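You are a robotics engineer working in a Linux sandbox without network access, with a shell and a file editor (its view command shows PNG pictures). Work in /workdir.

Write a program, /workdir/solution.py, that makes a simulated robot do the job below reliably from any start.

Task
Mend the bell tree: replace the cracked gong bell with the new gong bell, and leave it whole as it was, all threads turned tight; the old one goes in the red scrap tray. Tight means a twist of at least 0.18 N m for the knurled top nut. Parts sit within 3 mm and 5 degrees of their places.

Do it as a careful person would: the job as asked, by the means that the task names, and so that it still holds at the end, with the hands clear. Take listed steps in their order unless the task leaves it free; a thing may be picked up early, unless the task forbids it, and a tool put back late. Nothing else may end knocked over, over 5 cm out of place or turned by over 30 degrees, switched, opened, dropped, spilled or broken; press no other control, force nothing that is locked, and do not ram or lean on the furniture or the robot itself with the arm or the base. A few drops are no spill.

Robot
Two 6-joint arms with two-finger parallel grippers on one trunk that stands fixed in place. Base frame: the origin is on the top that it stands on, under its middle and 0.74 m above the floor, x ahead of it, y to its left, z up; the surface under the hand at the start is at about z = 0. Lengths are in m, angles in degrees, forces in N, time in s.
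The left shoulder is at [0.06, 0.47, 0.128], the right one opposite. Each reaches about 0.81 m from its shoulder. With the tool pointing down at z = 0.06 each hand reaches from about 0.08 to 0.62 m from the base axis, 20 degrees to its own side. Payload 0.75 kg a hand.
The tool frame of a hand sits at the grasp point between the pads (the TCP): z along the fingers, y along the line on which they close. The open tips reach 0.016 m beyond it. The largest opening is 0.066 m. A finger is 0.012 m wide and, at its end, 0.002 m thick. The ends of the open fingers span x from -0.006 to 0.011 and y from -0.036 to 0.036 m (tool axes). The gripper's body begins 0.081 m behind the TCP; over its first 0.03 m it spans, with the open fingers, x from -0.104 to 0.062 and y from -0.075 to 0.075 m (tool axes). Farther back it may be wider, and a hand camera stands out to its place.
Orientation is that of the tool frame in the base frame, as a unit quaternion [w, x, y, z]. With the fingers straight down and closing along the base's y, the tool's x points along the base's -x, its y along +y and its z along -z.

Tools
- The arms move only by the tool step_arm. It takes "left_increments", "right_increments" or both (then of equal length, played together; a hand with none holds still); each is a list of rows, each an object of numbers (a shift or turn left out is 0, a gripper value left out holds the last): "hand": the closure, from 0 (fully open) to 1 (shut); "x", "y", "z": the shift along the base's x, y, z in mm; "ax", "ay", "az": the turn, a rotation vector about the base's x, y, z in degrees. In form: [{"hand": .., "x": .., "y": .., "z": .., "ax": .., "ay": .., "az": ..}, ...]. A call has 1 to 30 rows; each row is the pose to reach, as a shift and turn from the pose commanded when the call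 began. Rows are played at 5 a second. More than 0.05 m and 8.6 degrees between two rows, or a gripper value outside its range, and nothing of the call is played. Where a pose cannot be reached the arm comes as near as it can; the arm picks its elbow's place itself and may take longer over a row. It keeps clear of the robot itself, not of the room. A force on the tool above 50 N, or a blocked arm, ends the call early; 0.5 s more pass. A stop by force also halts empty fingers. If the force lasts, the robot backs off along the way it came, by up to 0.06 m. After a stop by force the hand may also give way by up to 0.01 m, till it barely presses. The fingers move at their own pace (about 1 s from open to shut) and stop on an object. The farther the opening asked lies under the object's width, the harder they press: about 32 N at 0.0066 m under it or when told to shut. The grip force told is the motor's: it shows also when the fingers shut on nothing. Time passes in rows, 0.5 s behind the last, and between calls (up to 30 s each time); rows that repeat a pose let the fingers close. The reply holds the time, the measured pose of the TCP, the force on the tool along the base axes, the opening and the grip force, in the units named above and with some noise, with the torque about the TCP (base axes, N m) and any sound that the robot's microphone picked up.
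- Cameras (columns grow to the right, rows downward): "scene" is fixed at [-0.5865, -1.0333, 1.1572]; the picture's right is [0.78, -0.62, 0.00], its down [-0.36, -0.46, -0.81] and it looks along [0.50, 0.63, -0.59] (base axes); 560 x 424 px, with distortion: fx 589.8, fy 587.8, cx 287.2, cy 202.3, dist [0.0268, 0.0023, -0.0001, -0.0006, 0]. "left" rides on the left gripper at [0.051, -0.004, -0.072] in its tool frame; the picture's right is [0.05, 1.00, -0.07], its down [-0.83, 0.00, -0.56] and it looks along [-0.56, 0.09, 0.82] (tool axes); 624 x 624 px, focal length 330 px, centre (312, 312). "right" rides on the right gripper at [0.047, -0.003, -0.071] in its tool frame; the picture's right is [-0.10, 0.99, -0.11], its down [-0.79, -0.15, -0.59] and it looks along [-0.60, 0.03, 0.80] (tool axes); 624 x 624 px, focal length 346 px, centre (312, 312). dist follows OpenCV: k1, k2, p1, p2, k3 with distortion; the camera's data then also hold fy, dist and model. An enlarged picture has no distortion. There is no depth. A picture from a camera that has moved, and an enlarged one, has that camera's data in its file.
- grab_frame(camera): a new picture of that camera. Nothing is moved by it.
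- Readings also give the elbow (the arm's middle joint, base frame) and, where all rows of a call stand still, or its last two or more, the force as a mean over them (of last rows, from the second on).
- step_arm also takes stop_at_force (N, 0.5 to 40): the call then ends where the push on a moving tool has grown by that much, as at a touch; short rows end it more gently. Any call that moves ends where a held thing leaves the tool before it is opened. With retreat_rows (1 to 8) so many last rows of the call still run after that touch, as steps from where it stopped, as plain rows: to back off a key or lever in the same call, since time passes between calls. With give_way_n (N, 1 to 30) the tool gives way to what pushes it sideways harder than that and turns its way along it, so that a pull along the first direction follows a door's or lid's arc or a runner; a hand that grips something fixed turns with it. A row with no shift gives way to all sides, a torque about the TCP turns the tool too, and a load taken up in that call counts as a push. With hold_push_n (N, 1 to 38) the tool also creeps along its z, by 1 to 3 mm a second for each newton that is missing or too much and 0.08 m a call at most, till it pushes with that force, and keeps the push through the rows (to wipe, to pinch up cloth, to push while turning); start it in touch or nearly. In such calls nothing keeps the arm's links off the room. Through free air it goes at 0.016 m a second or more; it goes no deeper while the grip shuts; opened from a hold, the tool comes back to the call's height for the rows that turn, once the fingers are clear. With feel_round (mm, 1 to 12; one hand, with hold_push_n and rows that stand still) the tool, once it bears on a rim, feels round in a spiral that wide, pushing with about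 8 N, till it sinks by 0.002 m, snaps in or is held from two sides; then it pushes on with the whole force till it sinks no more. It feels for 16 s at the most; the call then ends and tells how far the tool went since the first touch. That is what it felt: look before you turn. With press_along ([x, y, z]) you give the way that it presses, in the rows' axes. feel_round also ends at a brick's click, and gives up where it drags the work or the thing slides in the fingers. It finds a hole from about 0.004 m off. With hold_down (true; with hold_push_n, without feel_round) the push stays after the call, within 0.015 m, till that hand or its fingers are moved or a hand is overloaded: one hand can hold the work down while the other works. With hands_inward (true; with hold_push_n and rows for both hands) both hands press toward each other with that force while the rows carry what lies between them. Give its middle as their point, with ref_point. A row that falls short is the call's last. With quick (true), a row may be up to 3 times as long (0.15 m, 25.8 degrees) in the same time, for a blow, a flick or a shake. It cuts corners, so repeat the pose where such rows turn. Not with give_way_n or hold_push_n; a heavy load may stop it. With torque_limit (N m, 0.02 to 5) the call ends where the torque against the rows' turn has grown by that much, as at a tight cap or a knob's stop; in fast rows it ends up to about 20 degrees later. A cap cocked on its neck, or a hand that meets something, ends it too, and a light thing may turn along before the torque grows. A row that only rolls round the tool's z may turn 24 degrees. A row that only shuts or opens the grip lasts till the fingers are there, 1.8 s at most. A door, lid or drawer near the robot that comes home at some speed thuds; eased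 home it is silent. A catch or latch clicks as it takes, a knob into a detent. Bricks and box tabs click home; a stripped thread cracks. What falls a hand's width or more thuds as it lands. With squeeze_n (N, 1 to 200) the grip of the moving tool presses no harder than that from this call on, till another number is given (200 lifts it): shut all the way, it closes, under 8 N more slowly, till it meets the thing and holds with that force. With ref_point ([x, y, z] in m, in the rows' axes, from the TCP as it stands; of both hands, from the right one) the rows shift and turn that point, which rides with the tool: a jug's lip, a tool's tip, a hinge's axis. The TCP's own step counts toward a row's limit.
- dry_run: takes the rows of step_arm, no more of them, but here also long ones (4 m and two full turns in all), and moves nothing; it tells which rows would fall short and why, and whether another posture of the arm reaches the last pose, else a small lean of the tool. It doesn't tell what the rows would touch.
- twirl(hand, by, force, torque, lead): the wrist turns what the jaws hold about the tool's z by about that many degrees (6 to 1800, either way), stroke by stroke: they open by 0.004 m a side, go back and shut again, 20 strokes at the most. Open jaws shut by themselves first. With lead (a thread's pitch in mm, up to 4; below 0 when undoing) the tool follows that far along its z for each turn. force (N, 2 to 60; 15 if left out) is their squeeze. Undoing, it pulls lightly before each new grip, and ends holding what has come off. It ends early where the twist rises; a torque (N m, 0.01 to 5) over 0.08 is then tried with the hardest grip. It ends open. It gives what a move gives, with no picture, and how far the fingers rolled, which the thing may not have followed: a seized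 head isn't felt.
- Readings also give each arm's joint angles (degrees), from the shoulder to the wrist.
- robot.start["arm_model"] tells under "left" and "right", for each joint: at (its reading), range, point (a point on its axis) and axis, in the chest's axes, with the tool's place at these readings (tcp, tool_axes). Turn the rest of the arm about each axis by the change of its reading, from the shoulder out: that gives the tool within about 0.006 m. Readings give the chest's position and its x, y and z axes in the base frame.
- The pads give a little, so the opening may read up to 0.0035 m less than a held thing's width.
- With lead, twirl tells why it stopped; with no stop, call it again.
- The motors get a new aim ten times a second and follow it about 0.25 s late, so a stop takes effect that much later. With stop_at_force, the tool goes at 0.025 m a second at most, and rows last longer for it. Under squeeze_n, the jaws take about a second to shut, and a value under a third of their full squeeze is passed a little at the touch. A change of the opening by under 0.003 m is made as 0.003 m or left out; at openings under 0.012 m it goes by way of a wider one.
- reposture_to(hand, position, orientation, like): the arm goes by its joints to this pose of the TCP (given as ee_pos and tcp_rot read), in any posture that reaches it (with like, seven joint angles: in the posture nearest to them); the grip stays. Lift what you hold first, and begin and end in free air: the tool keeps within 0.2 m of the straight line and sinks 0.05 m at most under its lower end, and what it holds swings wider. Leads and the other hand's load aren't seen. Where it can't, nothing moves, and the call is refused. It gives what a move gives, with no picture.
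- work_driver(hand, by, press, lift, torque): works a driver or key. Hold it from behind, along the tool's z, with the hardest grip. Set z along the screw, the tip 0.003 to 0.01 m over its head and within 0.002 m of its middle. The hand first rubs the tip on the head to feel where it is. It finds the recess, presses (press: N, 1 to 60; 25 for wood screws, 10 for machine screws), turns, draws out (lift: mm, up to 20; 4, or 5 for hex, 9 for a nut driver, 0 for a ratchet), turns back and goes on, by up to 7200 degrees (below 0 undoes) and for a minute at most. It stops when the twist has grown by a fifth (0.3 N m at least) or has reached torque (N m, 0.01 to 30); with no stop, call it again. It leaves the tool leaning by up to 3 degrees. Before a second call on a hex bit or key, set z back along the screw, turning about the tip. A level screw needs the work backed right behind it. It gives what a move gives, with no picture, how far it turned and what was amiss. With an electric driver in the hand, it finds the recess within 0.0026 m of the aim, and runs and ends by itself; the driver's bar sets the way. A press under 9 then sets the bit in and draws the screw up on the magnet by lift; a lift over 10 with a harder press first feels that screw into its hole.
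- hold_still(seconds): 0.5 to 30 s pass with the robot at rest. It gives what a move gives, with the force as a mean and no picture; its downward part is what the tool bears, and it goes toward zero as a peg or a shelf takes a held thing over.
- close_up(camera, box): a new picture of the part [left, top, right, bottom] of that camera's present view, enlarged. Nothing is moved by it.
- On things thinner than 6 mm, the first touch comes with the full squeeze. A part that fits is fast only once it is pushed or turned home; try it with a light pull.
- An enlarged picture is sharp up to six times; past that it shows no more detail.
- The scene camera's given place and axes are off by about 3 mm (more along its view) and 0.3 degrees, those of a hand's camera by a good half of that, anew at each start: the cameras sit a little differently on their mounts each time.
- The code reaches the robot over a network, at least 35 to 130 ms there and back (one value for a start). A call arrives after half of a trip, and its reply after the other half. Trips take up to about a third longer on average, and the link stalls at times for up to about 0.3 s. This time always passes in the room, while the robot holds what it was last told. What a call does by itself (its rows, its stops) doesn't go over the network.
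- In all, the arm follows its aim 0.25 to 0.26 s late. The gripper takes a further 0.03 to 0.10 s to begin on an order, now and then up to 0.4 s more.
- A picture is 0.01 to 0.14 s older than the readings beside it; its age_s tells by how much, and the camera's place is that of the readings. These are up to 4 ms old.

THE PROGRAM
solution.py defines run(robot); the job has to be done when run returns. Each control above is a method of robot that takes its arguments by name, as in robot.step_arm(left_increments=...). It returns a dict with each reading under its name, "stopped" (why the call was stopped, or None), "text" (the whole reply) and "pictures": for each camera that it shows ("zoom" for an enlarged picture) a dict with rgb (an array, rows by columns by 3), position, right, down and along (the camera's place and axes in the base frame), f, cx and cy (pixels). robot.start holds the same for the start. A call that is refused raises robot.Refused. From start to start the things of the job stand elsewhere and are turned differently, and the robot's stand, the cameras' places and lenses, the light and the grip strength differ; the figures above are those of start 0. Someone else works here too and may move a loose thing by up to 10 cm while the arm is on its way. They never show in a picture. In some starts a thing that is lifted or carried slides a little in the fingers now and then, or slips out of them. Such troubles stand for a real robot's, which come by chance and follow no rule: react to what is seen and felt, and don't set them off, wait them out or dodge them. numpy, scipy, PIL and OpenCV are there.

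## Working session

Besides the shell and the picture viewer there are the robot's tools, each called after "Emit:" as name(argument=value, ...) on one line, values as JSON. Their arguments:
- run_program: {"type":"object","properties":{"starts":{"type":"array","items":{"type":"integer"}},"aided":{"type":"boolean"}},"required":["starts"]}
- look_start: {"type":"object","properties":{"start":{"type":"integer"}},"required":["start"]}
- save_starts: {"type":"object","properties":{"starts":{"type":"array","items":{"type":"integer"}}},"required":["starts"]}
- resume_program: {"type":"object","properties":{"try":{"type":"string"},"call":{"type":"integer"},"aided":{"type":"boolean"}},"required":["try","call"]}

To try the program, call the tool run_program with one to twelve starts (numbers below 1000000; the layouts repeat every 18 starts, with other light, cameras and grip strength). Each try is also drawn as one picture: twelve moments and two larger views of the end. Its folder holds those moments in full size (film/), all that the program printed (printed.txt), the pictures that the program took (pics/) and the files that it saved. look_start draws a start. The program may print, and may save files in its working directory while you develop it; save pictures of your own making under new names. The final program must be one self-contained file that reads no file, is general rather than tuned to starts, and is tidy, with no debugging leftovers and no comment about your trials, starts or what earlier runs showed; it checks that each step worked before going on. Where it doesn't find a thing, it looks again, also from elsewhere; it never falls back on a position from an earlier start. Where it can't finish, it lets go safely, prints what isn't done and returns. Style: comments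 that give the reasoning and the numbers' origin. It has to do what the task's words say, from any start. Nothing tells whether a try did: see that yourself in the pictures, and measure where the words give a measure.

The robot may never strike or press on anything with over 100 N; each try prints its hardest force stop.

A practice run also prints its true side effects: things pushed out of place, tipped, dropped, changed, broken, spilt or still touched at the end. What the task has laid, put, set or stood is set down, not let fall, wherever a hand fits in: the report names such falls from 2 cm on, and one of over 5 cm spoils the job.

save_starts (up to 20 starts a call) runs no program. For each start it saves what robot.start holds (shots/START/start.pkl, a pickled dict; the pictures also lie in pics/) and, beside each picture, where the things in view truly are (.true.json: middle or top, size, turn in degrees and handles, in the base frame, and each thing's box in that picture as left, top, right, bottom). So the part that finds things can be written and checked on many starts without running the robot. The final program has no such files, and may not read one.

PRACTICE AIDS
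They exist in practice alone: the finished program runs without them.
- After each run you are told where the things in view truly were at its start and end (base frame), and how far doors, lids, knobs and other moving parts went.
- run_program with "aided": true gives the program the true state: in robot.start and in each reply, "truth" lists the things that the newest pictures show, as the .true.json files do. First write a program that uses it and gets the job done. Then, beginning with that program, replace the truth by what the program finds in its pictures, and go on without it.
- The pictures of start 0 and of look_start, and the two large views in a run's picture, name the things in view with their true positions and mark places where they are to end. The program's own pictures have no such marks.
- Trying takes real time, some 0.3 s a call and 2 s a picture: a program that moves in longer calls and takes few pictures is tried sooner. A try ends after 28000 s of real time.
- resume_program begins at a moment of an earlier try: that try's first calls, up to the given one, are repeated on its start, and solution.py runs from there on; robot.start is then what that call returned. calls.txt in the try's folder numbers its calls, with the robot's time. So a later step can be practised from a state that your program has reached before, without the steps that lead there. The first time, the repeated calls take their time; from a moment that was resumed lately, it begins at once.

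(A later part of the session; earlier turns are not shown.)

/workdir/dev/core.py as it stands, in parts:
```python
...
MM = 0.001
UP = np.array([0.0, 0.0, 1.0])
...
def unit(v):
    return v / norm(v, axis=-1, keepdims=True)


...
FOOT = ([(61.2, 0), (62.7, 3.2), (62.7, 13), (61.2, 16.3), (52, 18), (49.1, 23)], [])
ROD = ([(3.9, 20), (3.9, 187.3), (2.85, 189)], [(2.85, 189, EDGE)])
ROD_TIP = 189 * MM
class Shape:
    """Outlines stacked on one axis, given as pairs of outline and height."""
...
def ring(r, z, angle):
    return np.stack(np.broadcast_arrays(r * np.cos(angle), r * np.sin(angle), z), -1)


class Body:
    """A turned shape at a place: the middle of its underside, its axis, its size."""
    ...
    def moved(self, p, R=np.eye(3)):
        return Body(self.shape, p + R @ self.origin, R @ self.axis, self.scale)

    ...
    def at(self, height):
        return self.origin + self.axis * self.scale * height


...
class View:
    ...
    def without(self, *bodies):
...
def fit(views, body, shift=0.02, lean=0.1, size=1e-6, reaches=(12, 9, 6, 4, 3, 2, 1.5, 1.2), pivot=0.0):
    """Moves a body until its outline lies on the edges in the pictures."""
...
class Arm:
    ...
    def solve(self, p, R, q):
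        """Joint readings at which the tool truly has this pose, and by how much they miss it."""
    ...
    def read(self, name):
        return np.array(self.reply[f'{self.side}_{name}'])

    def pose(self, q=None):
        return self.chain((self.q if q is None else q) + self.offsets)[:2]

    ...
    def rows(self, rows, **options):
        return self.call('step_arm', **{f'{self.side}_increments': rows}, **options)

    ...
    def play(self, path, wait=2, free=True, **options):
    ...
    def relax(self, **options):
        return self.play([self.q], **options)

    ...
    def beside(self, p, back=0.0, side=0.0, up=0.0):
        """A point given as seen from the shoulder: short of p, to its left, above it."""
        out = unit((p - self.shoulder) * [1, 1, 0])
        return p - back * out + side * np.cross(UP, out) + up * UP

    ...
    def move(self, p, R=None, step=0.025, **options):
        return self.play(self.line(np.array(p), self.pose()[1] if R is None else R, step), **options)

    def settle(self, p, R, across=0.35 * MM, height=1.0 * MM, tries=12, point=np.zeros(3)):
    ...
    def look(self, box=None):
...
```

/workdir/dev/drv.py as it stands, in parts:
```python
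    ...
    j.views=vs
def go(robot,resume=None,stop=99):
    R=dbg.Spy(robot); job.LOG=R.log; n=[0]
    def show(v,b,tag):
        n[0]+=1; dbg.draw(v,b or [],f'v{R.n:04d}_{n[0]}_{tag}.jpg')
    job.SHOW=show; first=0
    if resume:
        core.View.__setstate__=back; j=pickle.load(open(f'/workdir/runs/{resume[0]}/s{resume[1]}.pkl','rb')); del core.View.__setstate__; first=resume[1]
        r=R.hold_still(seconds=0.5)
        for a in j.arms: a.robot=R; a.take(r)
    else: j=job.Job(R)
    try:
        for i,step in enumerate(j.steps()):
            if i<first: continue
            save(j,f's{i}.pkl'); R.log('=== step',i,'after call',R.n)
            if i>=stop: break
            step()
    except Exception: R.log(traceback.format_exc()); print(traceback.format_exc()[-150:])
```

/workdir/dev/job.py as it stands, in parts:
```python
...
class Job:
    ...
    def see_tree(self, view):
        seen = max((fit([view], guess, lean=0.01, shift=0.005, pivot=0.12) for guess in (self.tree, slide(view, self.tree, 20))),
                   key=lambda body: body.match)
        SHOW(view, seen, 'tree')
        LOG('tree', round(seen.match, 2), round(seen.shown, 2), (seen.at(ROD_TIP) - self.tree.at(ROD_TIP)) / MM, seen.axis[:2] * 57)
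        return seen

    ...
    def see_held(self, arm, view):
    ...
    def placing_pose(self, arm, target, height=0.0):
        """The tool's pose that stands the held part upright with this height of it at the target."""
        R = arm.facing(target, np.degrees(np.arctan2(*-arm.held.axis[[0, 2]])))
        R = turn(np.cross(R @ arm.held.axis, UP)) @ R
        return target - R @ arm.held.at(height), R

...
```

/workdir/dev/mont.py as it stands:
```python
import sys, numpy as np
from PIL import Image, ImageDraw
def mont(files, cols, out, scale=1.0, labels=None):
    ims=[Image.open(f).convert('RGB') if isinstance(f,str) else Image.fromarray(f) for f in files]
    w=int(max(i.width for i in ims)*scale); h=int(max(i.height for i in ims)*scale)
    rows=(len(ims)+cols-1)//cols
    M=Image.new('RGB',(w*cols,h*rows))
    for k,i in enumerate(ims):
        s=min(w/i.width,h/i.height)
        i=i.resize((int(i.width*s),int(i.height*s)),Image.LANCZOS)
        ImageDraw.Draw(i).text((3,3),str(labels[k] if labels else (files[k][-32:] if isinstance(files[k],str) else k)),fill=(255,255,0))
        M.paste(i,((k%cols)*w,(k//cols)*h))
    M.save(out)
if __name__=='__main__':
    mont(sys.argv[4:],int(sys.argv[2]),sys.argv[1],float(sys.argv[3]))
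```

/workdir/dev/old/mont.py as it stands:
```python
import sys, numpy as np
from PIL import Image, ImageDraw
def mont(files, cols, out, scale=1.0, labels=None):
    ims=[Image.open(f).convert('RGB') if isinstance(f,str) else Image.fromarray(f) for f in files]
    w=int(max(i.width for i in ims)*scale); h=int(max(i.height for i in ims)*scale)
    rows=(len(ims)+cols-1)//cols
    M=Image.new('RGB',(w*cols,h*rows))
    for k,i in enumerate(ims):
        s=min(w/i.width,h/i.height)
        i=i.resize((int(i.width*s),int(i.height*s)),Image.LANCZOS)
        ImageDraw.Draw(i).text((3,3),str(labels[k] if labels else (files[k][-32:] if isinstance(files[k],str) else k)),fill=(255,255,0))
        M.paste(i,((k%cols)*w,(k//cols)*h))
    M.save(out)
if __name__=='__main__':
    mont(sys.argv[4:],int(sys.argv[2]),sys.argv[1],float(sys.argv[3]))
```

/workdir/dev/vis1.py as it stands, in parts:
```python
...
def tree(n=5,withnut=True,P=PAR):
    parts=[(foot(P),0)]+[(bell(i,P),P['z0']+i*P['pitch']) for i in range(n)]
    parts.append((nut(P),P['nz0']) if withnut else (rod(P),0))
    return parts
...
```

Emit:
run_program(starts=[6,1], aided=true)

```text
start 6: the program ran to its end; ended at 378 s after 159 calls; force stops 0; side effects: tree nut is still touched; picture: runs/022_start6/film.png
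truly, at the start (base frame, m): bell tree foot middle [0.256, -0.055, 0.092], turned -81.0 degrees; largest gong bell middle [0.256, -0.055, 0.052], turned -81.0 degrees; large gong bell middle [0.256, -0.055, 0.079], turned -81.0 degrees; new gong bell middle [0.306, -0.264, 0.02], turned -81.0 degrees; small gong bell middle [0.256, -0.055, 0.133], turned -81.0 degrees; smallest gong bell middle [0.256, -0.055, 0.16], turned -81.0 degrees; knurled top nut middle [0.256, -0.055, 0.196], turned -81.0 degrees; cracked gong bell middle [0.256, -0.055, 0.106], turned -81.0 degrees; red scrap tray top [0.257, 0.164, 0.003], turned -94.0 degrees; red scrap tray middle [0.257, 0.164, 0.005], turned -94.0 degrees; spares tray middle [0.287, -0.298, 0.005], turned -79.0 degrees; leaflet middle [0.547, -0.165, 0.13], turned -96.0 degrees
truly, at the end (base frame, m): bell tree foot middle [0.252, -0.056, 0.092], turned -75.0 degrees; largest gong bell middle [0.252, -0.056, 0.052], turned -75.0 degrees; large gong bell middle [0.252, -0.056, 0.079], turned -75.0 degrees; new gong bell middle [0.306, -0.264, 0.02], turned -81.0 degrees; small gong bell middle [0.252, -0.056, 0.133], turned -75.0 degrees; smallest gong bell middle [0.252, -0.056, 0.16], turned -75.0 degrees; knurled top nut middle [0.253, -0.053, 0.215], turned -140.0 degrees; cracked gong bell middle [0.252, -0.056, 0.106], turned -75.0 degrees; red scrap tray top [0.257, 0.164, 0.003], turned -94.0 degrees; red scrap tray middle [0.257, 0.164, 0.005], turned -94.0 degrees; spares tray middle [0.287, -0.298, 0.005], turned -79.0 degrees; leaflet middle [0.547, -0.165, 0.13], turned -96.0 degrees
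n undo_nut
    nut = self.see_nut(arm.look())
  File "/workdir/dev/job.py", line 336, in see_nut
    raise Trouble('nut lost')
core.Trouble: nut lost

start 1: the program ran to its end; ended at 1044 s after 556 calls; force stops 0; side effects: none; picture: runs/022_start1/film.png
truly, at the start (base frame, m): bell tree foot middle [0.294, -0.103, 0.088], turned -100.0 degrees; largest gong bell middle [0.294, -0.103, 0.048], turned -100.0 degrees; large gong bell middle [0.294, -0.103, 0.075], turned -100.0 degrees; new gong bell middle [0.272, -0.318, 0.016], turned -100.0 degrees; small gong bell middle [0.294, -0.103, 0.129], turned -100.0 degrees; smallest gong bell middle [0.294, -0.103, 0.156], turned -100.0 degrees; knurled top nut middle [0.294, -0.103, 0.192], turned -100.0 degrees; cracked gong bell middle [0.294, -0.103, 0.102], turned -100.0 degrees; red scrap tray top [0.246, 0.115, -0.001], turned -89.0 degrees; spares tray middle [0.257, -0.314, 0.001], turned -101.0 degrees; leaflet middle [0.583, -0.148, 0.126], turned -87.0 degrees; red scrap tray middle [0.246, 0.115, 0.001], turned -89.0 degrees
truly, at the end (base frame, m): bell tree foot middle [0.301, -0.114, 0.088], turned -103.0 degrees; largest gong bell middle [0.301, -0.115, 0.048], turned -106.0 degrees; large gong bell middle [0.301, -0.115, 0.075], turned -107.0 degrees; new gong bell middle [0.301, -0.115, 0.102], turned -89.0 degrees; small gong bell middle [0.301, -0.115, 0.129], turned -109.0 degrees; smallest gong bell middle [0.302, -0.115, 0.156], turned -111.0 degrees; knurled top nut middle [0.301, -0.114, 0.192], turned 14.0 degrees; cracked gong bell middle [0.244, 0.118, 0.016], turned -96.0 degrees; red scrap tray top [0.246, 0.115, -0.001], turned -89.0 degrees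; spares tray middle [0.257, -0.314, 0.001], turned -101.0 degrees; yellow t-shirt middle [0.469, -0.604, 0.029], its own corners (two of the hem, then the upper outer ends) [[0.464, -0.525, -0.002], [0.473, -0.597, -0.002], [0.371, -0.654, -0.002], [0.546, -0.549, -0.002]], the middle of its top edge [0.447, -0.688, 0.002], 20% lying open; clothes basket middle [0.46, -0.601, 0.031], turned -180.0 degrees; red scrap tray middle [0.246, 0.115, 0.001], turned -89.0 degrees
```

```bash
cd /workdir; sed -n '/=== step 2/,$p' runs/022_start6/log.txt | grep -v '^#' | cut -c1-150| head -150
```

```text
=== step 2 after call 47
nut 0.52 0.66 height 179.07 [268.17 -57.15 174.68]
nut 0.48 0.63 height 178.8 [268.14 -57.08 174.3 ]
settle (2, array([ 0.26,  0.05, -0.28]))
width top nut 24.099999999999998 25.16237078800266
nut 0.48 0.7 height 179.77 [267.05 -57.43 175.41]
settle (2, array([ 0.02,  0.2 , -0.37]))
width top nut 24.099999999999998 25.16237078800266
nut 0.46 0.73 height 180.79 [266.93 -57.46 176.23]
settle (3, array([-0.16,  0.14, -1.07]))
width top nut 23.7 25.16237078800266
nut 0.47 0.7 height 181.74 [267.01 -57.82 177.37]
settle (1, array([ 0.43, -0.2 , -0.49]))
width top nut 24.099999999999998 25.16237078800266
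nut 0.46 0.67 height 182.72 [263.02 -58.28 178.5 ]
settle (6, array([-0.41,  0.07, -0.7 ]))
width top nut 24.099999999999998 25.16237078800266
nut 0.47 0.7 height 183.83 [262.87 -58.22 179.28]
settle (4, array([-0.12,  0.29, -1.01]))
width top nut 24.099999999999998 25.16237078800266
nut 0.46 0.71 height 184.8 [263.45 -57.09 180.88]
nut 0.47 0.69 height 184.84 [263.65 -58.11 180.47]
settle (4, array([ 0.47, -0.51,  0.97]))
width top nut 24.099999999999998 25.16237078800266
nut 0.46 0.72 height 185.77 [263.68 -58.55 181.43]
nut 0.46 0.71 height 186.04 [263.47 -58.12 181.81]
settle (4, array([-0.07,  0.05,  0.82]))
width top nut 22.9 25.16237078800266
nut 0.44 0.25 height 188.6 [264.06 -57.71 184.48]
Traceback (most recent call last):
  File "/workdir/dev/drv.py", line 29, in go
    step()
    ~~~~^^
  File "/workdir/dev/job.py", line 415, in <lambda>
    yield lambda: self.undo_nut(self.nut_arm)
                  ~~~~~~~~~~~~~^^^^^^^^^^^^^^
  File "/workdir/dev/job.py", line 364, in undo_nut
    nut = self.see_nut(arm.look())
  File "/workdir/dev/job.py", line 336, in see_nut
    raise Trouble('nut lost')
core.Trouble: nut lost
```

```bash
cd /workdir; sed -n '/=== step 2/,$p' runs/022_start1/log.txt | grep -v '^#' | grep -v '^width top' | sed 's/array//; s/  */ /g' | cut -c1-130| head -190
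```

```text
=== step 2 after call 47
nut 0.56 0.72 height 179.21 [298.09 -99.78 170.83]
nut 0.52 0.73 height 178.73 [297.93 -99.92 170.32]
settle (2, ([0.13, 0.23, 0.27]))
nut 0.53 0.7 height 179.79 [297.57 -99.98 171.08]
settle (2, ([ 0.31, 0.39, -0.02]))
nut 0.52 0.76 height 180.78 [ 297.54 -100.12 171.94]
settle (2, ([-0.16, 0.34, -0.35]))
nut 0.52 0.77 height 181.94 [ 297.57 -100.18 173.33]
settle (0, ([0.59, 0.06, 0.65]))
nut 0.52 0.75 height 182.85 [ 297.85 -100.58 174.26]
settle (3, ([ 0.02, 0.12, -0.11]))
nut 0.51 0.72 height 183.91 [ 297.89 -100.6 175.32]
nut 0.52 0.75 height 183.85 [ 297.88 -100.73 175.33]
settle (1, ([-0.17, 0.13, -0.83]))
nut 0.51 0.75 height 184.86 [ 297.53 -100.58 176.13]
nut 0.52 0.77 height 184.94 [ 297.68 -100.72 176.3 ]
settle (2, ([-0.59, 0.15, 0.25]))
nut 0.51 0.75 height 185.82 [ 297.53 -100.81 177.19]
nut 0.52 0.77 height 186.05 [ 297.52 -100.68 177.36]
settle (4, ([-0.03, -0.56, -0.04]))
nut 0.5 0.6 height 193.27 [297.93 -99.44 184.71]
held 0.77 [ 0.31 -0.06 0.05] [-1.51 0.05 -0.01] [ 0.18 0.09 18.37]
tree 0.49 0.9 [ 0.14 -1.1 -0.21] [ 0.21 -0.16]
=== step 3 after call 156
spot [ -43. -309. -8.46]
held 0.81 [-0.07 -0.06 0.01] [0.14 0.08 0. ] [ 0.11 0.03 18.37]
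down 3.0 [-0.92 1.22 0.2 ]
part top nut (0.6, ([ -44.49, -307.7 , -8.99]))
=== step 4 after call 166
tree 0.5 1.0 [-0.16 -1.42 -0.29] [ 0.04 -0.24]
settle (4, ([-0.28, -0.69, 0.89]))
width smallest bell 18.4 19.4395137623644
held 0.69 [0.4 0.28 0.37] [-0.44 -0.19 0. ] [ 4.76 0.28 38.83]
tree 0.48 0.72 [-0.07 -1.35 -0.41] [ 0.09 -0.16]
=== step 5 after call 179
spot [ -25. -246. -8.46]
held 0.74 [-0.02 -0.04 0.02] [-0. 0.16 -0. ] [ 4.74 0.23 38.85]
down 3.0 [-0.69 1.1 0.49]
part smallest bell (0.54, ([ -25.29, -244.81, -6.9 ]))
=== step 6 after call 189
tree 0.5 1.0 [-0.05 -1.18 -0.59] [ 0.07 -0.16]
settle (0, ([ 0.23, -0.47, 0.56]))
width small bell 18.4 19.4395137623644
held 0.65 [0.66 0.26 0.02] [-0.22 0.03 0. ] [ 4.61 0.26 38.61]
tree 0.51 0.48 [ 0.27 -1.04 -0.74] [ 0.11 -0.06]
=== step 7 after call 198
spot [ 20. -171. -8.46]
held 0.64 [-0.01 -0.03 -0.05] [ 0.07 0.16 -0. ] [ 4.6 0.23 38.56]
down 3.0 [0.23 0.98 0.87]
part small bell (0.53, ([ 20.61, -169.8 , -7.09]))
=== step 8 after call 208
tree 0.49 0.31 [ 0.18 -1.1 -0.01] [ 0.1 -0.16]
settle (1, ([ 0.19, -0.05, -1.05]))
width middle bell 18.2 19.4395137623644
held 0.48 [-0.01 0.18 -0.2 ] [ 0.33 0.09 -0.21] [20.03 0.18 36.38]
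tree 0.57 0.13 [-0.09 -0.66 0.18] [-0.02 -0.01]
=== step 9 after call 220
spot [245. 123. -2.46]
held 0.46 [ 0.05 0.05 -0.1 ] [-0.11 -0.1 0.07] [20.07 0.23 36.28]
down 3.0 [ 0.63 -1.15 -0.18]
part middle bell (0.42, ([246.15, 121.61, -2.28]))
=== step 10 after call 230
part new bell (0.4, ([ 280.09, -315.21, -5.16]))
part new bell (0.42, ([ 279.55, -315.35, -3.98]))
settle (0, ([-0.29, 0.14, 0.05]))
width new bell 18.4 19.4395137623644
held 0.52 [ 0.7 0.27 -0.75] [ 0.49 -0.14 0. ] [ 3.04 0.27 38.11]
=== step 11 after call 241
held 0.68 [-0.01 -0.01 -0.06] [-0.24 0.13 -0. ] [ 3.03 0.25 38.05]
tree 0.55 0.63 [-0.05 -1.26 -0.38] [-0.01 -0.21]
held 0.6 [ 0.02 -0.01 -0.01] [-0.13 -0.17 0. ] [ 3.05 0.24 38.04]
tree 0.5 0.32 [-0.22 -0.96 -1.24] [0.09 0.02]
settle (10, ([ 0.46, -0.28, 1.09]))
sunk new bell 0 0 [-0.12 -0.67 1.1 ]
held 0.62 [ 0.04 -0.02 0.03] [-0.13 0.09 -0. ] [ 3.09 0.22 38.06]
tree 0.5 0.21 [0.4 0.56 0.11] [-0.09 -0.1 ]
settle (4, ([ 0.33, 0.07, -1.33]))
sunk new bell 0 0 [-1.17 -2.72 0.53]
held 0.66 [ 1.75 -0.03 -0.04] [-3.84 0.09 0.13] [ 4.84 0.2 38.02]
tree 0.54 0.14 [-0.28 -0.82 0.4 ] [0.03 0.07]
settle (5, ([-0.07, -0.33, 0.93]))
sunk new bell 1.6 0 [-0.94 0.26 1.1 ]
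held 0.65 [-0.03 0.01 0.03] [ 0.1 -0.04 -0.01] [ 4.8 0.21 38.05]
tree 0.48 0.38 [0.91 0.76 0.76] [ 0. -0.25]
settle (8, ([-0.24, -0.1 , 0.08]))
sunk new bell 1.6 60 [-0.03 -0.97 1.23]
held 0.66 [-0.07 -0.02 -0.01] [ 0.09 0.05 -0.01] [ 4.73 0.19 38.05]
tree 0.55 0.39 [ 0.26 -0.89 -1.13] [0.12 0.02]
settle (2, ([ 0.36, -0.09, 0.37]))
sunk new bell 1.6 120 [ 0.67 -0.91 1.29]
held 0.66 [-0.01 -0.02 -0. ] [-0.01 0.04 0. ] [ 4.73 0.18 38.04]
tree 0.56 0.36 [-0.08 -0.73 -0.74] [0.06 0.06]
settle (4, ([ 0.4 , 0.28, -0.24]))
sunk new bell 1.6 180 [ 0.58 -1.44 0.69]
held 0.66 [ 0.02 -0. 0.06] [-0.06 0.01 0. ] [ 4.75 0.17 38.1 ]
tree 0.55 0.33 [ 0.72 0.48 -2.24] [-0.14 -0.14]
settle (2, ([0.04, 0.22, 0.07]))
sunk new bell 1.6 240 [ 0.85 -0.15 3.96]
held 0.64 [-0.08 -0.02 0.02] [ 0.18 0.05 -0.01] [ 4.67 0.15 38.12]
tree 0.56 0.36 [ 0.03 -0.85 -0.67] [0.07 0.02]
settle (2, ([ 0.12, -0.11, 0.12]))
sunk new bell 1.6 300 [-0.18 0.51 6.67]
seat [-0.95 0.07 -0.1 ]
tree 0.52 1.0 [ 0.69 -2.12 -0.73] [ 0.27 -0.52]
=== step 12 after call 311
part small bell (0.42, ([ 21.38, -169.5 , -7. ]))
part small bell (0.54, ([ 20.96, -169.92, -7.04]))
settle (0, ([0.32, 0.26, 0.61]))
width small bell 18.4 19.4395137623644
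held 0.66 [-0.1 0.18 0.42] [-0.05 -0.13 0. ] [ 3.52 0.18 38.63]
=== step 13 after call 321
held 0.68 [-0.07 0.05 -0.11] [0.35 0.05 0. ] [ 3.45 0.23 38.52]
tree 0.51 0.67 [-0.41 -1.56 0.33] [-0.17 -0.18]
held 0.62 [ 0.07 -0.02 0.13] [-0.47 -0.13 -0. ] [ 3.52 0.21 38.65]
tree 0.44 0.48 [0.39 0.74 0.95] [0.14 0.5 ]
settle (11, ([ 0.13, -0.12, 0.71]))
sunk small bell 0 0 [-0.33 -0.11 6.02]
seat [-0.21 0.34 -0.77]
tree 0.47 1.0 [ 1. -1.2 -0.13] [ 0.37 -0.16]
=== step 14 after call 344
part smallest bell (0.44, ([ -25.03, -244.35, -6.92]))
part smallest bell (0.54, ([ -25.19, -244.84, -6.89]))
settle (2, ([-0. , 0.52, 0.68]))
width smallest bell 18.4 19.4395137623644
held 0.73 [-0.07 0.15 0.44] [-0.26 -0.1 -0. ] [ 4.08 0.15 39.15]
=== step 15 after call 357
held 0.72 [-0.06 0.01 -0.2 ] [0.37 0.01 0. ] [ 4.02 0.16 38.95]
tree 0.54 0.88 [ 0.71 -1.29 -0.21] [ 0.39 -0.28]
held 0.69 [0.07 0.01 0.21] [-0.43 -0.13 -0. ] [ 4.08 0.17 39.16]
tree 0.42 0.71 [0.14 0.81 0.68] [0.04 0.58]
settle (5, ([ 0. , -0.53, -0.91]))
sunk smallest bell 0 0 [0.94 0.77 9.12]
seat [-0.59 0.24 -0.49]
tree 0.47 1.0 [ 0.23 -1.71 -0.49] [ 0.14 -0.4 ]
=== step 16 after call 375
part top nut (0.59, ([ -43.84, -307.56, -9.29]))
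part top nut (0.58, ([ -43.88, -307.45, -9.2 ]))
settle (0, ([-0.32, -0.03, -0.92]))
held 0.84 [ 0.02 0.13 -1.2 ] [ 0.38 -0.08 0. ] [ 3.38 0.13 18.1 ]
=== step 17 after call 386
held 0.8 [ 0.01 -0.03 -0.03] [-0.06 0.11 -0. ] [ 3.39 0.11 18.07]
tree 0.55 1.0 [-0.03 -1.81 -0.37] [ 0.08 -0.41]
held 0.78 [ 0.06 -0.02 0.06] [-0.11 -0.01 -0. ] [ 3.45 0.09 18.13]
tree 0.43 0.89 [ 0.43 -0.13 -0.17] [0.37 0.23]
settle (2, ([-0.41, -0.11, 0.72]))
sunk top nut 0 0 [ 0.59 -0.13 3.66]
nut 0.46 0.63 height 185.93 [ 303.34 -103.6 176.61]
settle (1, ([-0.32, -0.18, 0.51]))
twist 0.025463476589797633
nut 0.44 0.57 height 184.44 [ 302.9 -103.43 175.22]
settle (1, ([ 0.17, -0.56, 0.16]))
twist 0.029827854386109784
nut 0.45 0.59 height 183.48 [ 303.02 -103.96 174.35]
settle (2, ([ 0.08, -0.7 , 0.66]))
twist 0.04308290358816439
nut 0.44 0.59 height 182.53 [ 302.78 -104.1 173.37]
settle (2, ([ 0.45, -0.08, 0.58]))
twist 0.02777442947605212
nut 0.45 0.56 height 181.38 [ 302.99 -104.41 172.24]
settle (1, ([-0.73, -0.16, -0.72]))
twist 0.030421555978485934
nut 0.45 0.58 height 180.33 [ 302.84 -104.41 171.25]
settle (2, ([-0.47, 0.16, -0.69]))
twist 0.0492336539490803
nut 0.45 0.58 height 179.24 [ 302.91 -104.57 170.07]
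settle (4, ([-0.43, 0.27, 0.58]))
twists [0.09 0.12 0.14 0.2 0.21 0.15 0.18 0.29 0.36]
nut 0.46 0.69 height 179.71 [ 305.46 -110.93 170.06]
=== step 18 after call 555
```

View /workdir/runs/022_start1/film.png

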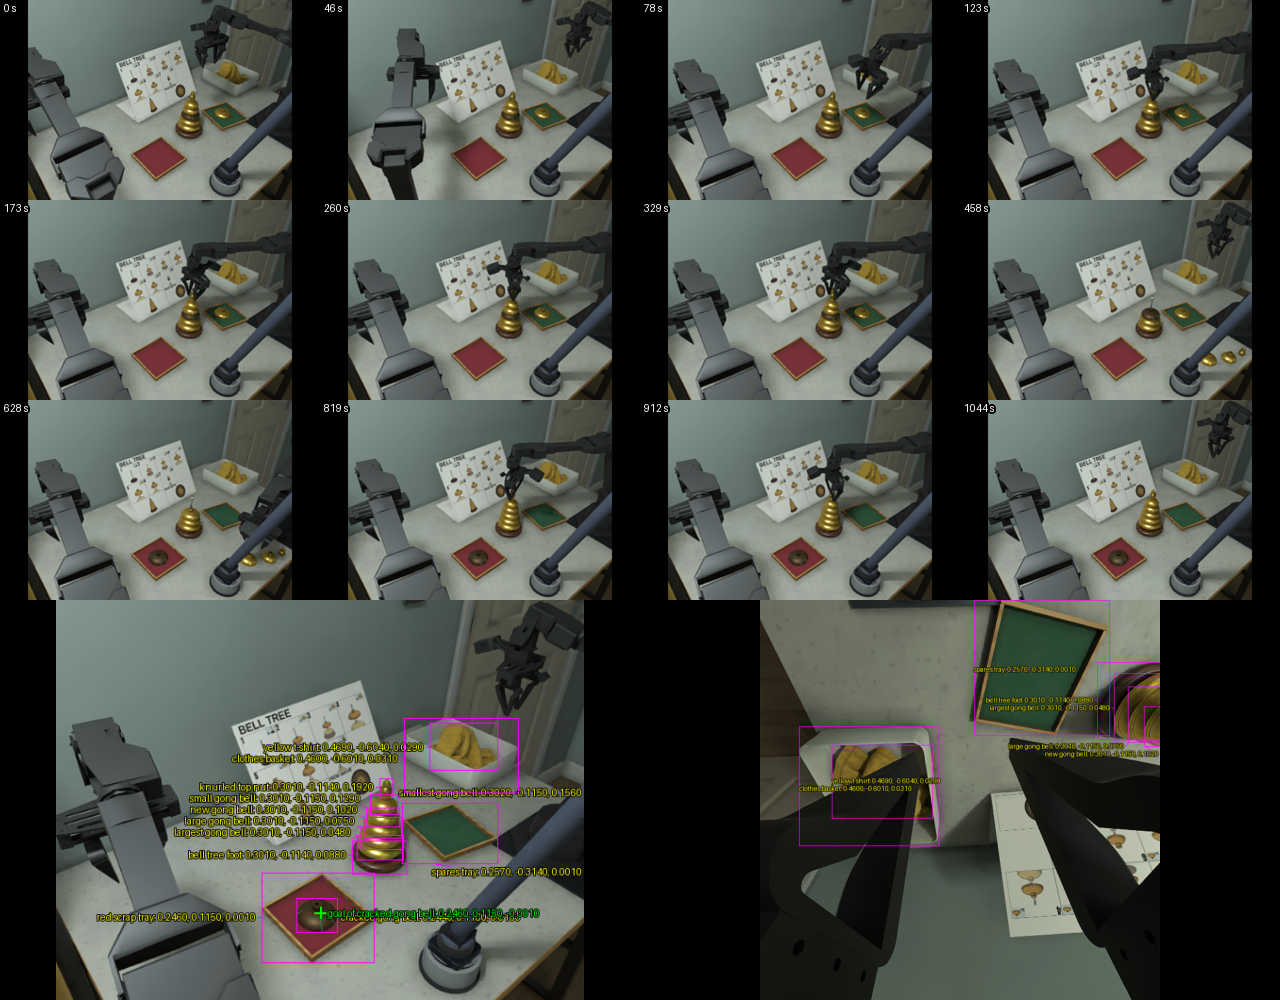

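```bash
cd /workdir && ls runs/022_start1/*_tree.jpg | sed 's/.*\///' | tr '\n' ' '; f=($(ls runs/022_start1/*_tree.jpg)); python3 dev/mont.py /tmp/a.png 3 1.0 ${f[7]} ${f[8]} ${f[17]} ${f[18]} ${f[23]} ${f[24]}
```

```text
v0153_19_tree.jpg v0169_22_tree.jpg v0179_24_tree.jpg v0192_27_tree.jpg v0198_29_tree.jpg v0212_32_tree.jpg v0220_34_tree.jpg v0243_41_tree.jpg v0245_43_tree.jpg v0258_45_tree.jpg v0265_47_tree.jpg v0273_49_tree.jpg v0284_51_tree.jpg v0289_53_tree.jpg v0296_55_tree.jpg v0301_57_tree.jpg v0311_58_tree.jpg v0323_63_tree.jpg v0325_65_tree.jpg v0344_66_tree.jpg v0360_71_tree.jpg v0362_73_tree.jpg v0375_74_tree.jpg v0389_79_tree.jpg v0391_81_tree.jpg 
```

View /tmp/a.png

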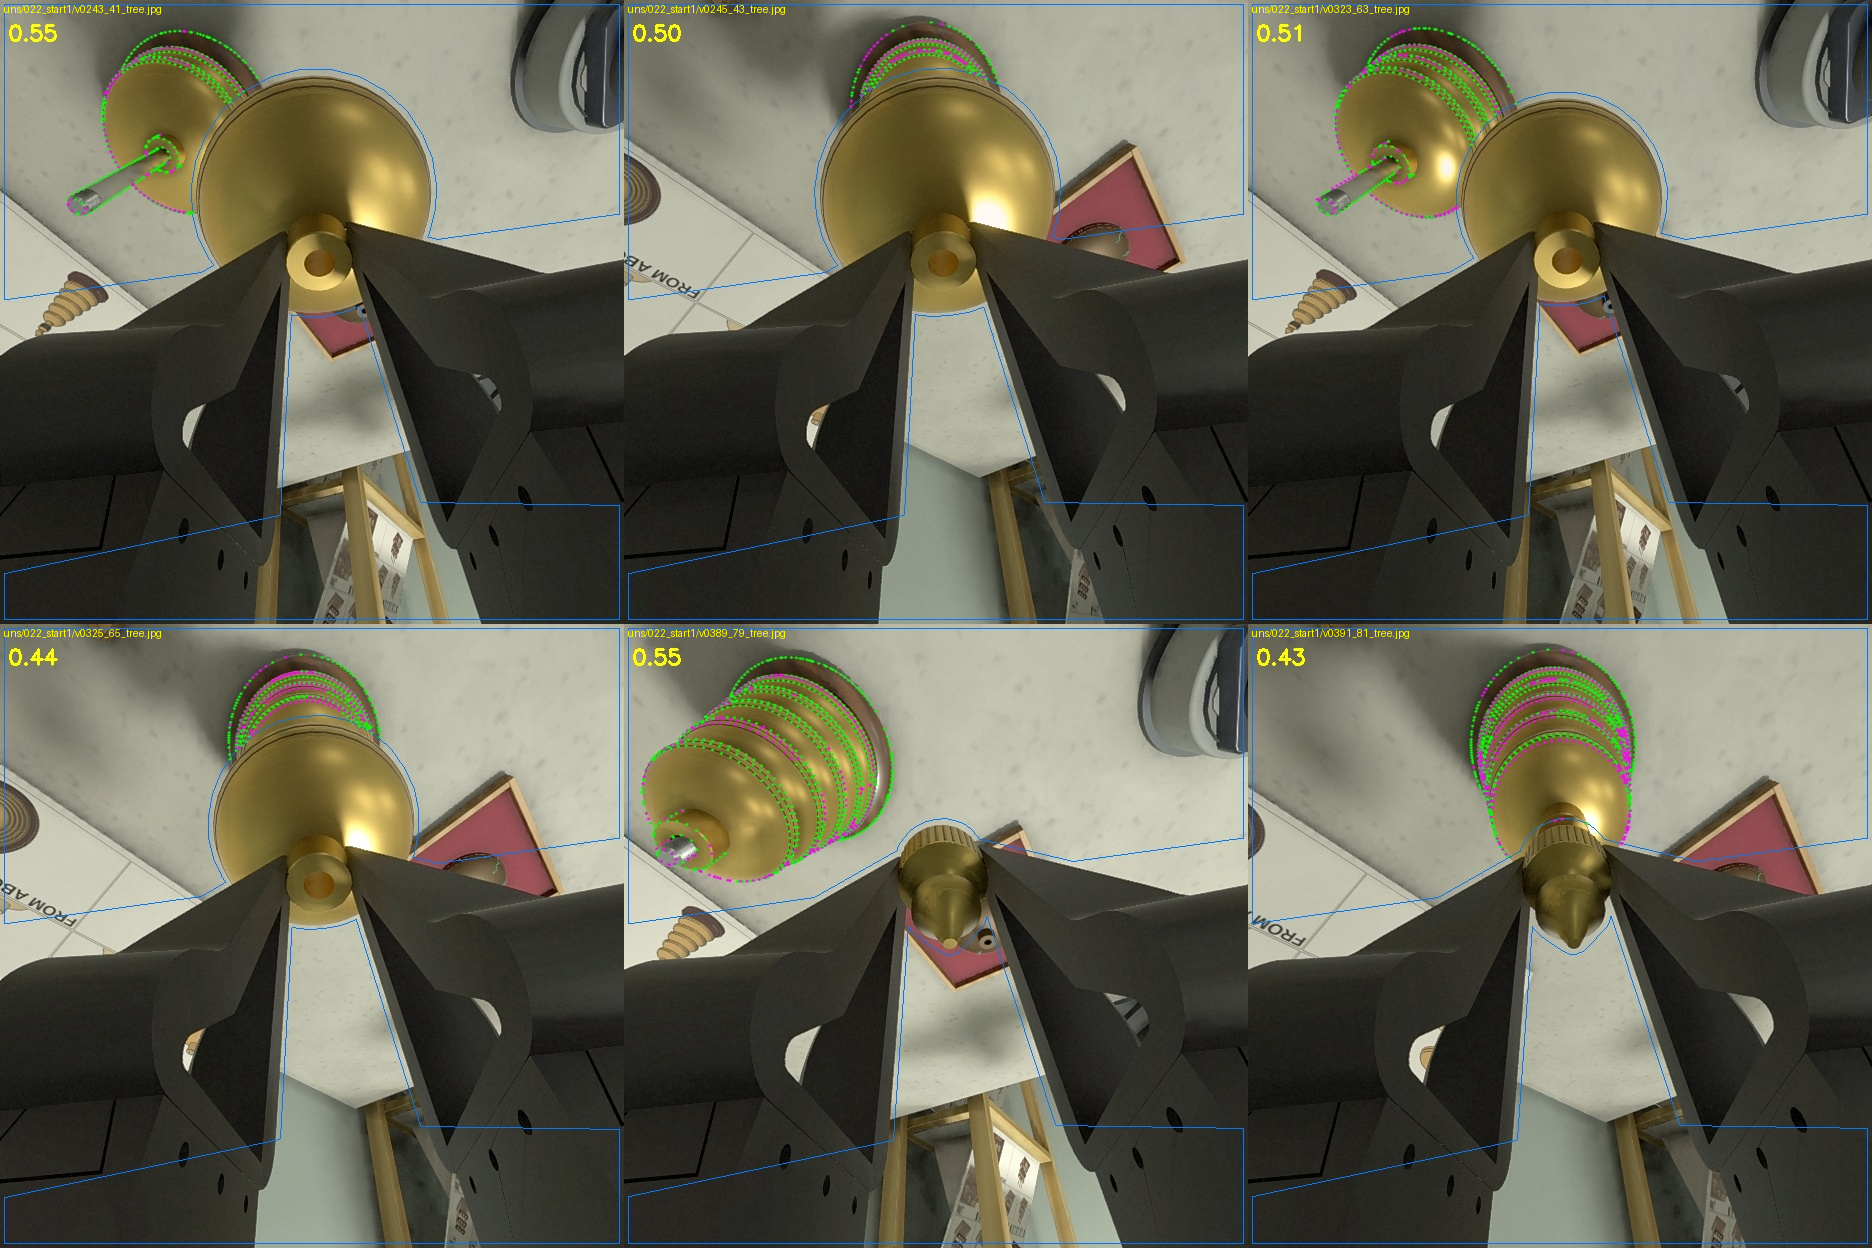

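```bash
cd /workdir && python3 - <<'E'
s=open('dev/drv.py').read()
s=s.replace("def go(robot,resume=None,stop=99):","def go(robot,resume=None,stop=99,then=None):").replace("    try:\n        for i,step","    if then: return then(j,R)\n    try:\n        for i,step")
open('dev/drv.py','w').write(s)
E
cat > solution.py <<'E'
import sys; sys.path.insert(0,'/workdir/dev')
import drv
from core import *
def ex(j,S):
    arm=j.busy; part=j.new; log=[]; drv.job.LOG=lambda *a:None
    def stage():
        tips=[]
        for side in (-0.08,0.08):
            arm.move(*j.placing_pose(arm,arm.beside(j.tree.at(ROD_TIP),back=0.01,side=side,up=0.01)))
            v=arm.look(); t=j.see_tree(v.without(j.see_held(arm,v))); tips.append(t.at(ROD_TIP))
            r=fit([v.without(arm.held.moved(*arm.pose()))],Body(Shape([(FOOT,0),(ROD,0)]),t.origin,t.axis,t.scale),shift=[.002,.002,1e-5],lean=1e-5,reaches=(4,3,2,1.5,1.2))
            S.log('tip',tips[-1]*1000,r.at(ROD_TIP)*1000)
        tip=np.mean(tips,0); arm.move(*j.placing_pose(arm,tip+0.008*UP)); return tip
    for mode in 'BCDE':
        tip=stage()
        for r,a in [(0,0)]+[(1.2,a) for a in (0,90,180,270)]+[(2.2,a) for a in (0,90,180,270)]:
            off=arm.beside(tip,back=r*MM*np.cos(np.radians(a)),side=r*MM*np.sin(np.radians(a)))
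            p,R=j.placing_pose(arm,off,part.mouth); m=arm.held.at(part.mouth); n,e=arm.settle(p+3*MM*UP,R,point=m)
            out=unit((tip-arm.shoulder)*[1,1,0]); B=np.array([-out,np.cross(UP,out),-UP]); at=lambda: B@(arm.held.moved(*arm.pose()).at(part.mouth)-tip)/MM
            a0=at()
            if mode=='B': arm.move(p-14*MM*UP,R,step=2*MM,wait=3)
            if mode=='D': arm.move(p-14*MM*UP,R,step=6*MM,wait=3)
            if mode in 'CE':
                arm.move(p-7*MM*UP,R,step=1.5*MM); a0=np.r_[a0,at()]
                if at()[2]<4:
                    if mode=='C':
                        path=[arm.solve(p-10*MM*UP+ring(0.7*MM*t/(2*np.pi),0,t),R,arm.q)[0] for t in np.linspace(0,6*np.pi,19)]
                        arm.play(path+[path[0]])
                    else:
                        arm.relax(); o=arm.rows([{}]*2,hold_push_n=3,feel_round=3,press_along=[0,0,-1]); arm.rows([{}]*2)
            a1=at(); F=arm.read('ft_force')
            arm.move(p+6*MM*UP,R,step=4*MM); h=arm.held.axis; j.see_held(arm,arm.look())
            S.log('res',mode,r,a,n,a0,a1,F,'tilt %.1f'%((arm.held.axis-h)[0]*57))
        arm.move(p+20*MM*UP,R)
    stage()
def run(robot): drv.go(robot,('022_start1',11),then=ex)
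E
```

```text
(no output)
```

Emit:
resume_program(try="022_start1", call=241, aided=true)

```text
start 1: the program ran to its end; ended at 1046 s after 342 calls; force stops 0; side effects: tree medium is still touched; picture: runs/023_start1/film.png
truly, at the start (base frame, m): bell tree foot middle [0.294, -0.103, 0.088], turned -100.0 degrees; largest gong bell middle [0.294, -0.103, 0.048], turned -100.0 degrees; large gong bell middle [0.294, -0.103, 0.075], turned -100.0 degrees; new gong bell middle [0.272, -0.318, 0.016], turned -100.0 degrees; small gong bell middle [0.294, -0.103, 0.129], turned -100.0 degrees; smallest gong bell middle [0.294, -0.103, 0.156], turned -100.0 degrees; knurled top nut middle [0.294, -0.103, 0.192], turned -100.0 degrees; cracked gong bell middle [0.294, -0.103, 0.102], turned -100.0 degrees; red scrap tray top [0.246, 0.115, -0.001], turned -89.0 degrees; spares tray middle [0.257, -0.314, 0.001], turned -101.0 degrees; leaflet middle [0.583, -0.148, 0.126], turned -87.0 degrees; red scrap tray middle [0.246, 0.115, 0.001], turned -89.0 degrees
truly, at the end (base frame, m): bell tree foot middle [0.294, -0.104, 0.088], turned -100.0 degrees; largest gong bell middle [0.293, -0.104, 0.048], turned -99.0 degrees; large gong bell middle [0.293, -0.104, 0.075], turned -99.0 degrees; new gong bell middle [0.295, -0.104, 0.208], turned -88.0 degrees; small gong bell middle [0.016, -0.168, 0.01], turned -59.0 degrees; smallest gong bell middle [-0.031, -0.242, 0.01], turned -46.0 degrees; knurled top nut middle [-0.051, -0.305, 0.013], turned 121.0 degrees; cracked gong bell middle [0.244, 0.118, 0.016], turned -96.0 degrees; red scrap tray top [0.246, 0.115, -0.001], turned -89.0 degrees; spares tray middle [0.257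, -0.314, 0.001], turned -101.0 degrees; red scrap tray middle [0.246, 0.115, 0.001], turned -89.0 degrees; leaflet middle [0.583, -0.148, 0.126], turned -87.0 degrees
```

```bash
cd /workdir; grep -E '^(res|tip|  )' runs/023*/log.txt | sed 's/  */ /g'| cut -c1-230
```

```text
tip [ 298.07 -100.41 180.63] [ 298.05 -100.51 180.63]
tip [ 297.97 -100.8 181.02] [ 298.33 -100.67 181.02]
res B 0 0 5 [ 0. -0.02 -3.07] [-0.56 0.57 1.45] [3.1 4.5 9.9] tilt -0.3
res B 1.2 0 10 [ 1.67 0.31 -3.91] [ 0.89 -0.28 14.42] [4.5 9.2 0.3] tilt -0.1
res B 1.2 90 10 [-0.08 1.33 -3.19] [0.5 1.04 7.27] [2.3 2.3 2.4] tilt 0.0
res B 1.2 180 1 [-1.47 0.2 -3.07] [-1.32 0.07 0.9 ] [ 3.2 4.4 11.3] tilt -0.7
res B 1.2 270 5 [-0.44 -0.98 -3.33] [-3.58 -1.23 -0.35] [ 2.1 2.9 16.1] tilt -1.1
res B 2.2 0 6 [ 2.11 0.38 -2.24] [ 1.84 -0.05 12.79] [1.8 1.9 3.2] tilt 4.1
res B 2.2 90 5 [ 0.12 2.11 -3.66] [ 0.99 0.95 15.19] [-0.1 1.4 3.2] tilt 0.3
res B 2.2 180 1 [-2.4 -0.21 -3.31] [-2.48 -0.27 -0.44] [ 5.2 6.9 13.3] tilt -2.1
res B 2.2 270 3 [-0.22 -2.35 -2.39] [ 0.7 -0.45 9.6 ] [4.1 6.4 2.1] tilt -0.1
tip [ 297.4 -100.36 179.71] [ 297.37 -100.24 179.71]
tip [ 297.81 -100.73 180.84] [ 299.04 -100.59 180.84]
res C 0 0 8 [ 0.09 -0.31 -2.31 1.3 -0.29 2.96] [ 1.06 0.22 11.37] [ 4.1 5.3 -1.1] tilt -0.1
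res C 1.2 0 6 [ 1.45 -0.19 -2.69 0.97 -0.09 2.85] [ 1.22 -0.22 10. ] [ 1.7 3.6 -4.3] tilt 1.3
res C 1.2 90 3 [-0.09 1.27 -2.81 -1.3 0.68 0.35] [ 0.74 0.39 14.41] [ 5.5 5.8 -0.5] tilt -0.8
res C 1.2 180 9 [-1.07 0.34 -3.16 0.75 -0.16 6.86] [ 0.75 -0.16 6.86] [ 7. 10. 2.2] tilt -0.1
res C 1.2 270 9 [ 0.42 -1.34 -2.14 -0.19 -1.37 0.61] [ 0.25 -0.7 12.9 ] [ 3.9 6.2 -0.2] tilt -0.2
res C 2.2 0 3 [ 2.38 0.04 -3.02 1.68 -0.12 0.92] [ 1.37 -0.12 15.62] [ 5.4 8. -3.7] tilt 1.5
res C 2.2 90 1 [ 0.28 2.23 -3.42 -0.36 0.58 0.83] [ 0.38 0.68 14.67] [ 4.2 2.8 -0.5] tilt -1.3
res C 2.2 180 4 [-2.61 -0.08 -2.15 -3.42 -0.24 -0.66] [-4.02 -0.25 -0.42] [ 1.5 2.3 13.6] tilt -2.2
res C 2.2 270 6 [-0.39 -1.85 -3.86 0.49 -0.9 6.89] [ 0.49 -0.9 6.89] [6.5 7.6 2.6] tilt 1.7
tip [ 297.26 -100.21 179.72] [ 297.23 -100. 179.72]
tip [ 297.56 -100.99 180.77] [ 298.57 -100.68 180.77]
res D 0 0 4 [ 0. 0.03 -2.12] [-1.43 -0.39 0.27] [ 4.5 6.2 10.6] tilt -0.2
res D 1.2 0 2 [ 1.01 -0.21 -2.84] [ 0.35 0.51 10.89] [ 6.9 10.8 1.7] tilt -0.2
res D 1.2 90 8 [ 0.37 0.81 -3.81] [ 0.85 0.38 13.93] [5.5 6.7 2.6] tilt 0.2
res D 1.2 180 1 [-1.49 0.18 -3.58] [-1.72 -0.32 0.04] [ 3.4 4. 11.7] tilt -0.2
res D 1.2 270 6 [ 0.25 -1. -3.04] [ 0.32 -0.85 13.54] [-0.3 0.4 2.4] tilt -0.7
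res D 2.2 0 4 [ 2.19 -0.19 -2.67] [ 0.8 -0.43 11.03] [ 7.3 10.3 2.5] tilt 0.3
res D 2.2 90 6 [-0.06 2.17 -2.12] [0.62 0.31 5.41] [2. 2.2 2.3] tilt -0.1
res D 2.2 180 5 [-1.96 -0.03 -4.2 ] [-0.97 -0.32 0.77] [ 3.8 4.9 11.2] tilt -0.2
res D 2.2 270 7 [ 0. -2.35 -2.63] [-0.11 -0.8 7.66] [3.3 5.4 3. ] tilt -0.1
tip [ 297.46 -100.55 179.93] [ 297.35 -100.16 179.93]
tip [ 297.7 -100.83 180.96] [ 299.23 -100.56 180.96]
 > the right tool went since the first touch: [0.0002, -0.0001, -0.0278] | stopped in row 2 (right hand): it sank and bears again, or is held from two sides; the commanded pose is now the measured one
res E 0 0 7 [-0.02 -0.44 -2.56 -1.22 0.34 0.72] [ 0.45 -0.22 28.53] [-2.2 -3. -3.1] tilt 0.1
res E 1.2 0 9 [ 0.72 0. -3.9 0.9 -0.22 8.24] [ 0.9 -0.22 8.24] [6.3 9.6 1.7] tilt 0.2
res E 1.2 90 4 [-0.46 1.09 -4. -0.16 0.45 7.11] [-0.16 0.45 7.11] [5.7 8.7 2.5] tilt 0.0
 > the right tool went since the first touch: [0.0, -0.0004, -0.0098] | stopped in row 2 (right hand): it sank and bears again, or is held from two sides; the commanded pose is now the measured one
res E 1.2 180 2 [-1.48 0.23 -3.97 -0.65 0.28 1.29] [-0.51 0.06 11.16] [-3.5 -5.1 -2.8] tilt -0.8
res E 1.2 270 7 [ 0.02 -0.79 -3.27 0.62 -0.57 6.61] [ 0.62 -0.57 6.61] [5.9 7.8 2.2] tilt 0.0
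res E 2.2 0 1 [ 2.08 -0.26 -4.02 1.06 0.27 5.21] [1.06 0.27 5.21] [2.8 1.3 3.6] tilt 0.3
res E 2.2 90 3 [-0.43 2.16 -3.77 0.1 0.73 14.24] [ 0.1 0.73 14.24] [-1.3 -0.5 1. ] tilt -0.3
 > the right tool went since the first touch: [-0.0006, -0.002, -0.0505]
res E 2.2 180 12 [-1.18 -0.02 -4.58 -1.76 0.25 0.24] [-0.06 -0.19 50.64] [0.8 1.9 2.1] tilt -1.7
 > the right tool went since the first touch: [-0.0015, 0.0003, -0.011] | stopped in row 2 (right hand): it sank and bears again, or is held from two sides; the commanded pose is now the measured one
res E 2.2 270 2 [ 0.16 -2.1 -3.32 -0.83 -1.93 0.16] [-0.41 -0.08 11.05] [-1.8 -3.8 -2.5] tilt -0.2
tip [ 297.67 -100.4 180.17] [ 297.61 -100.25 180.17]
tip [ 297.82 -100.62 181.35] [ 299.26 -100.45 181.35]
```

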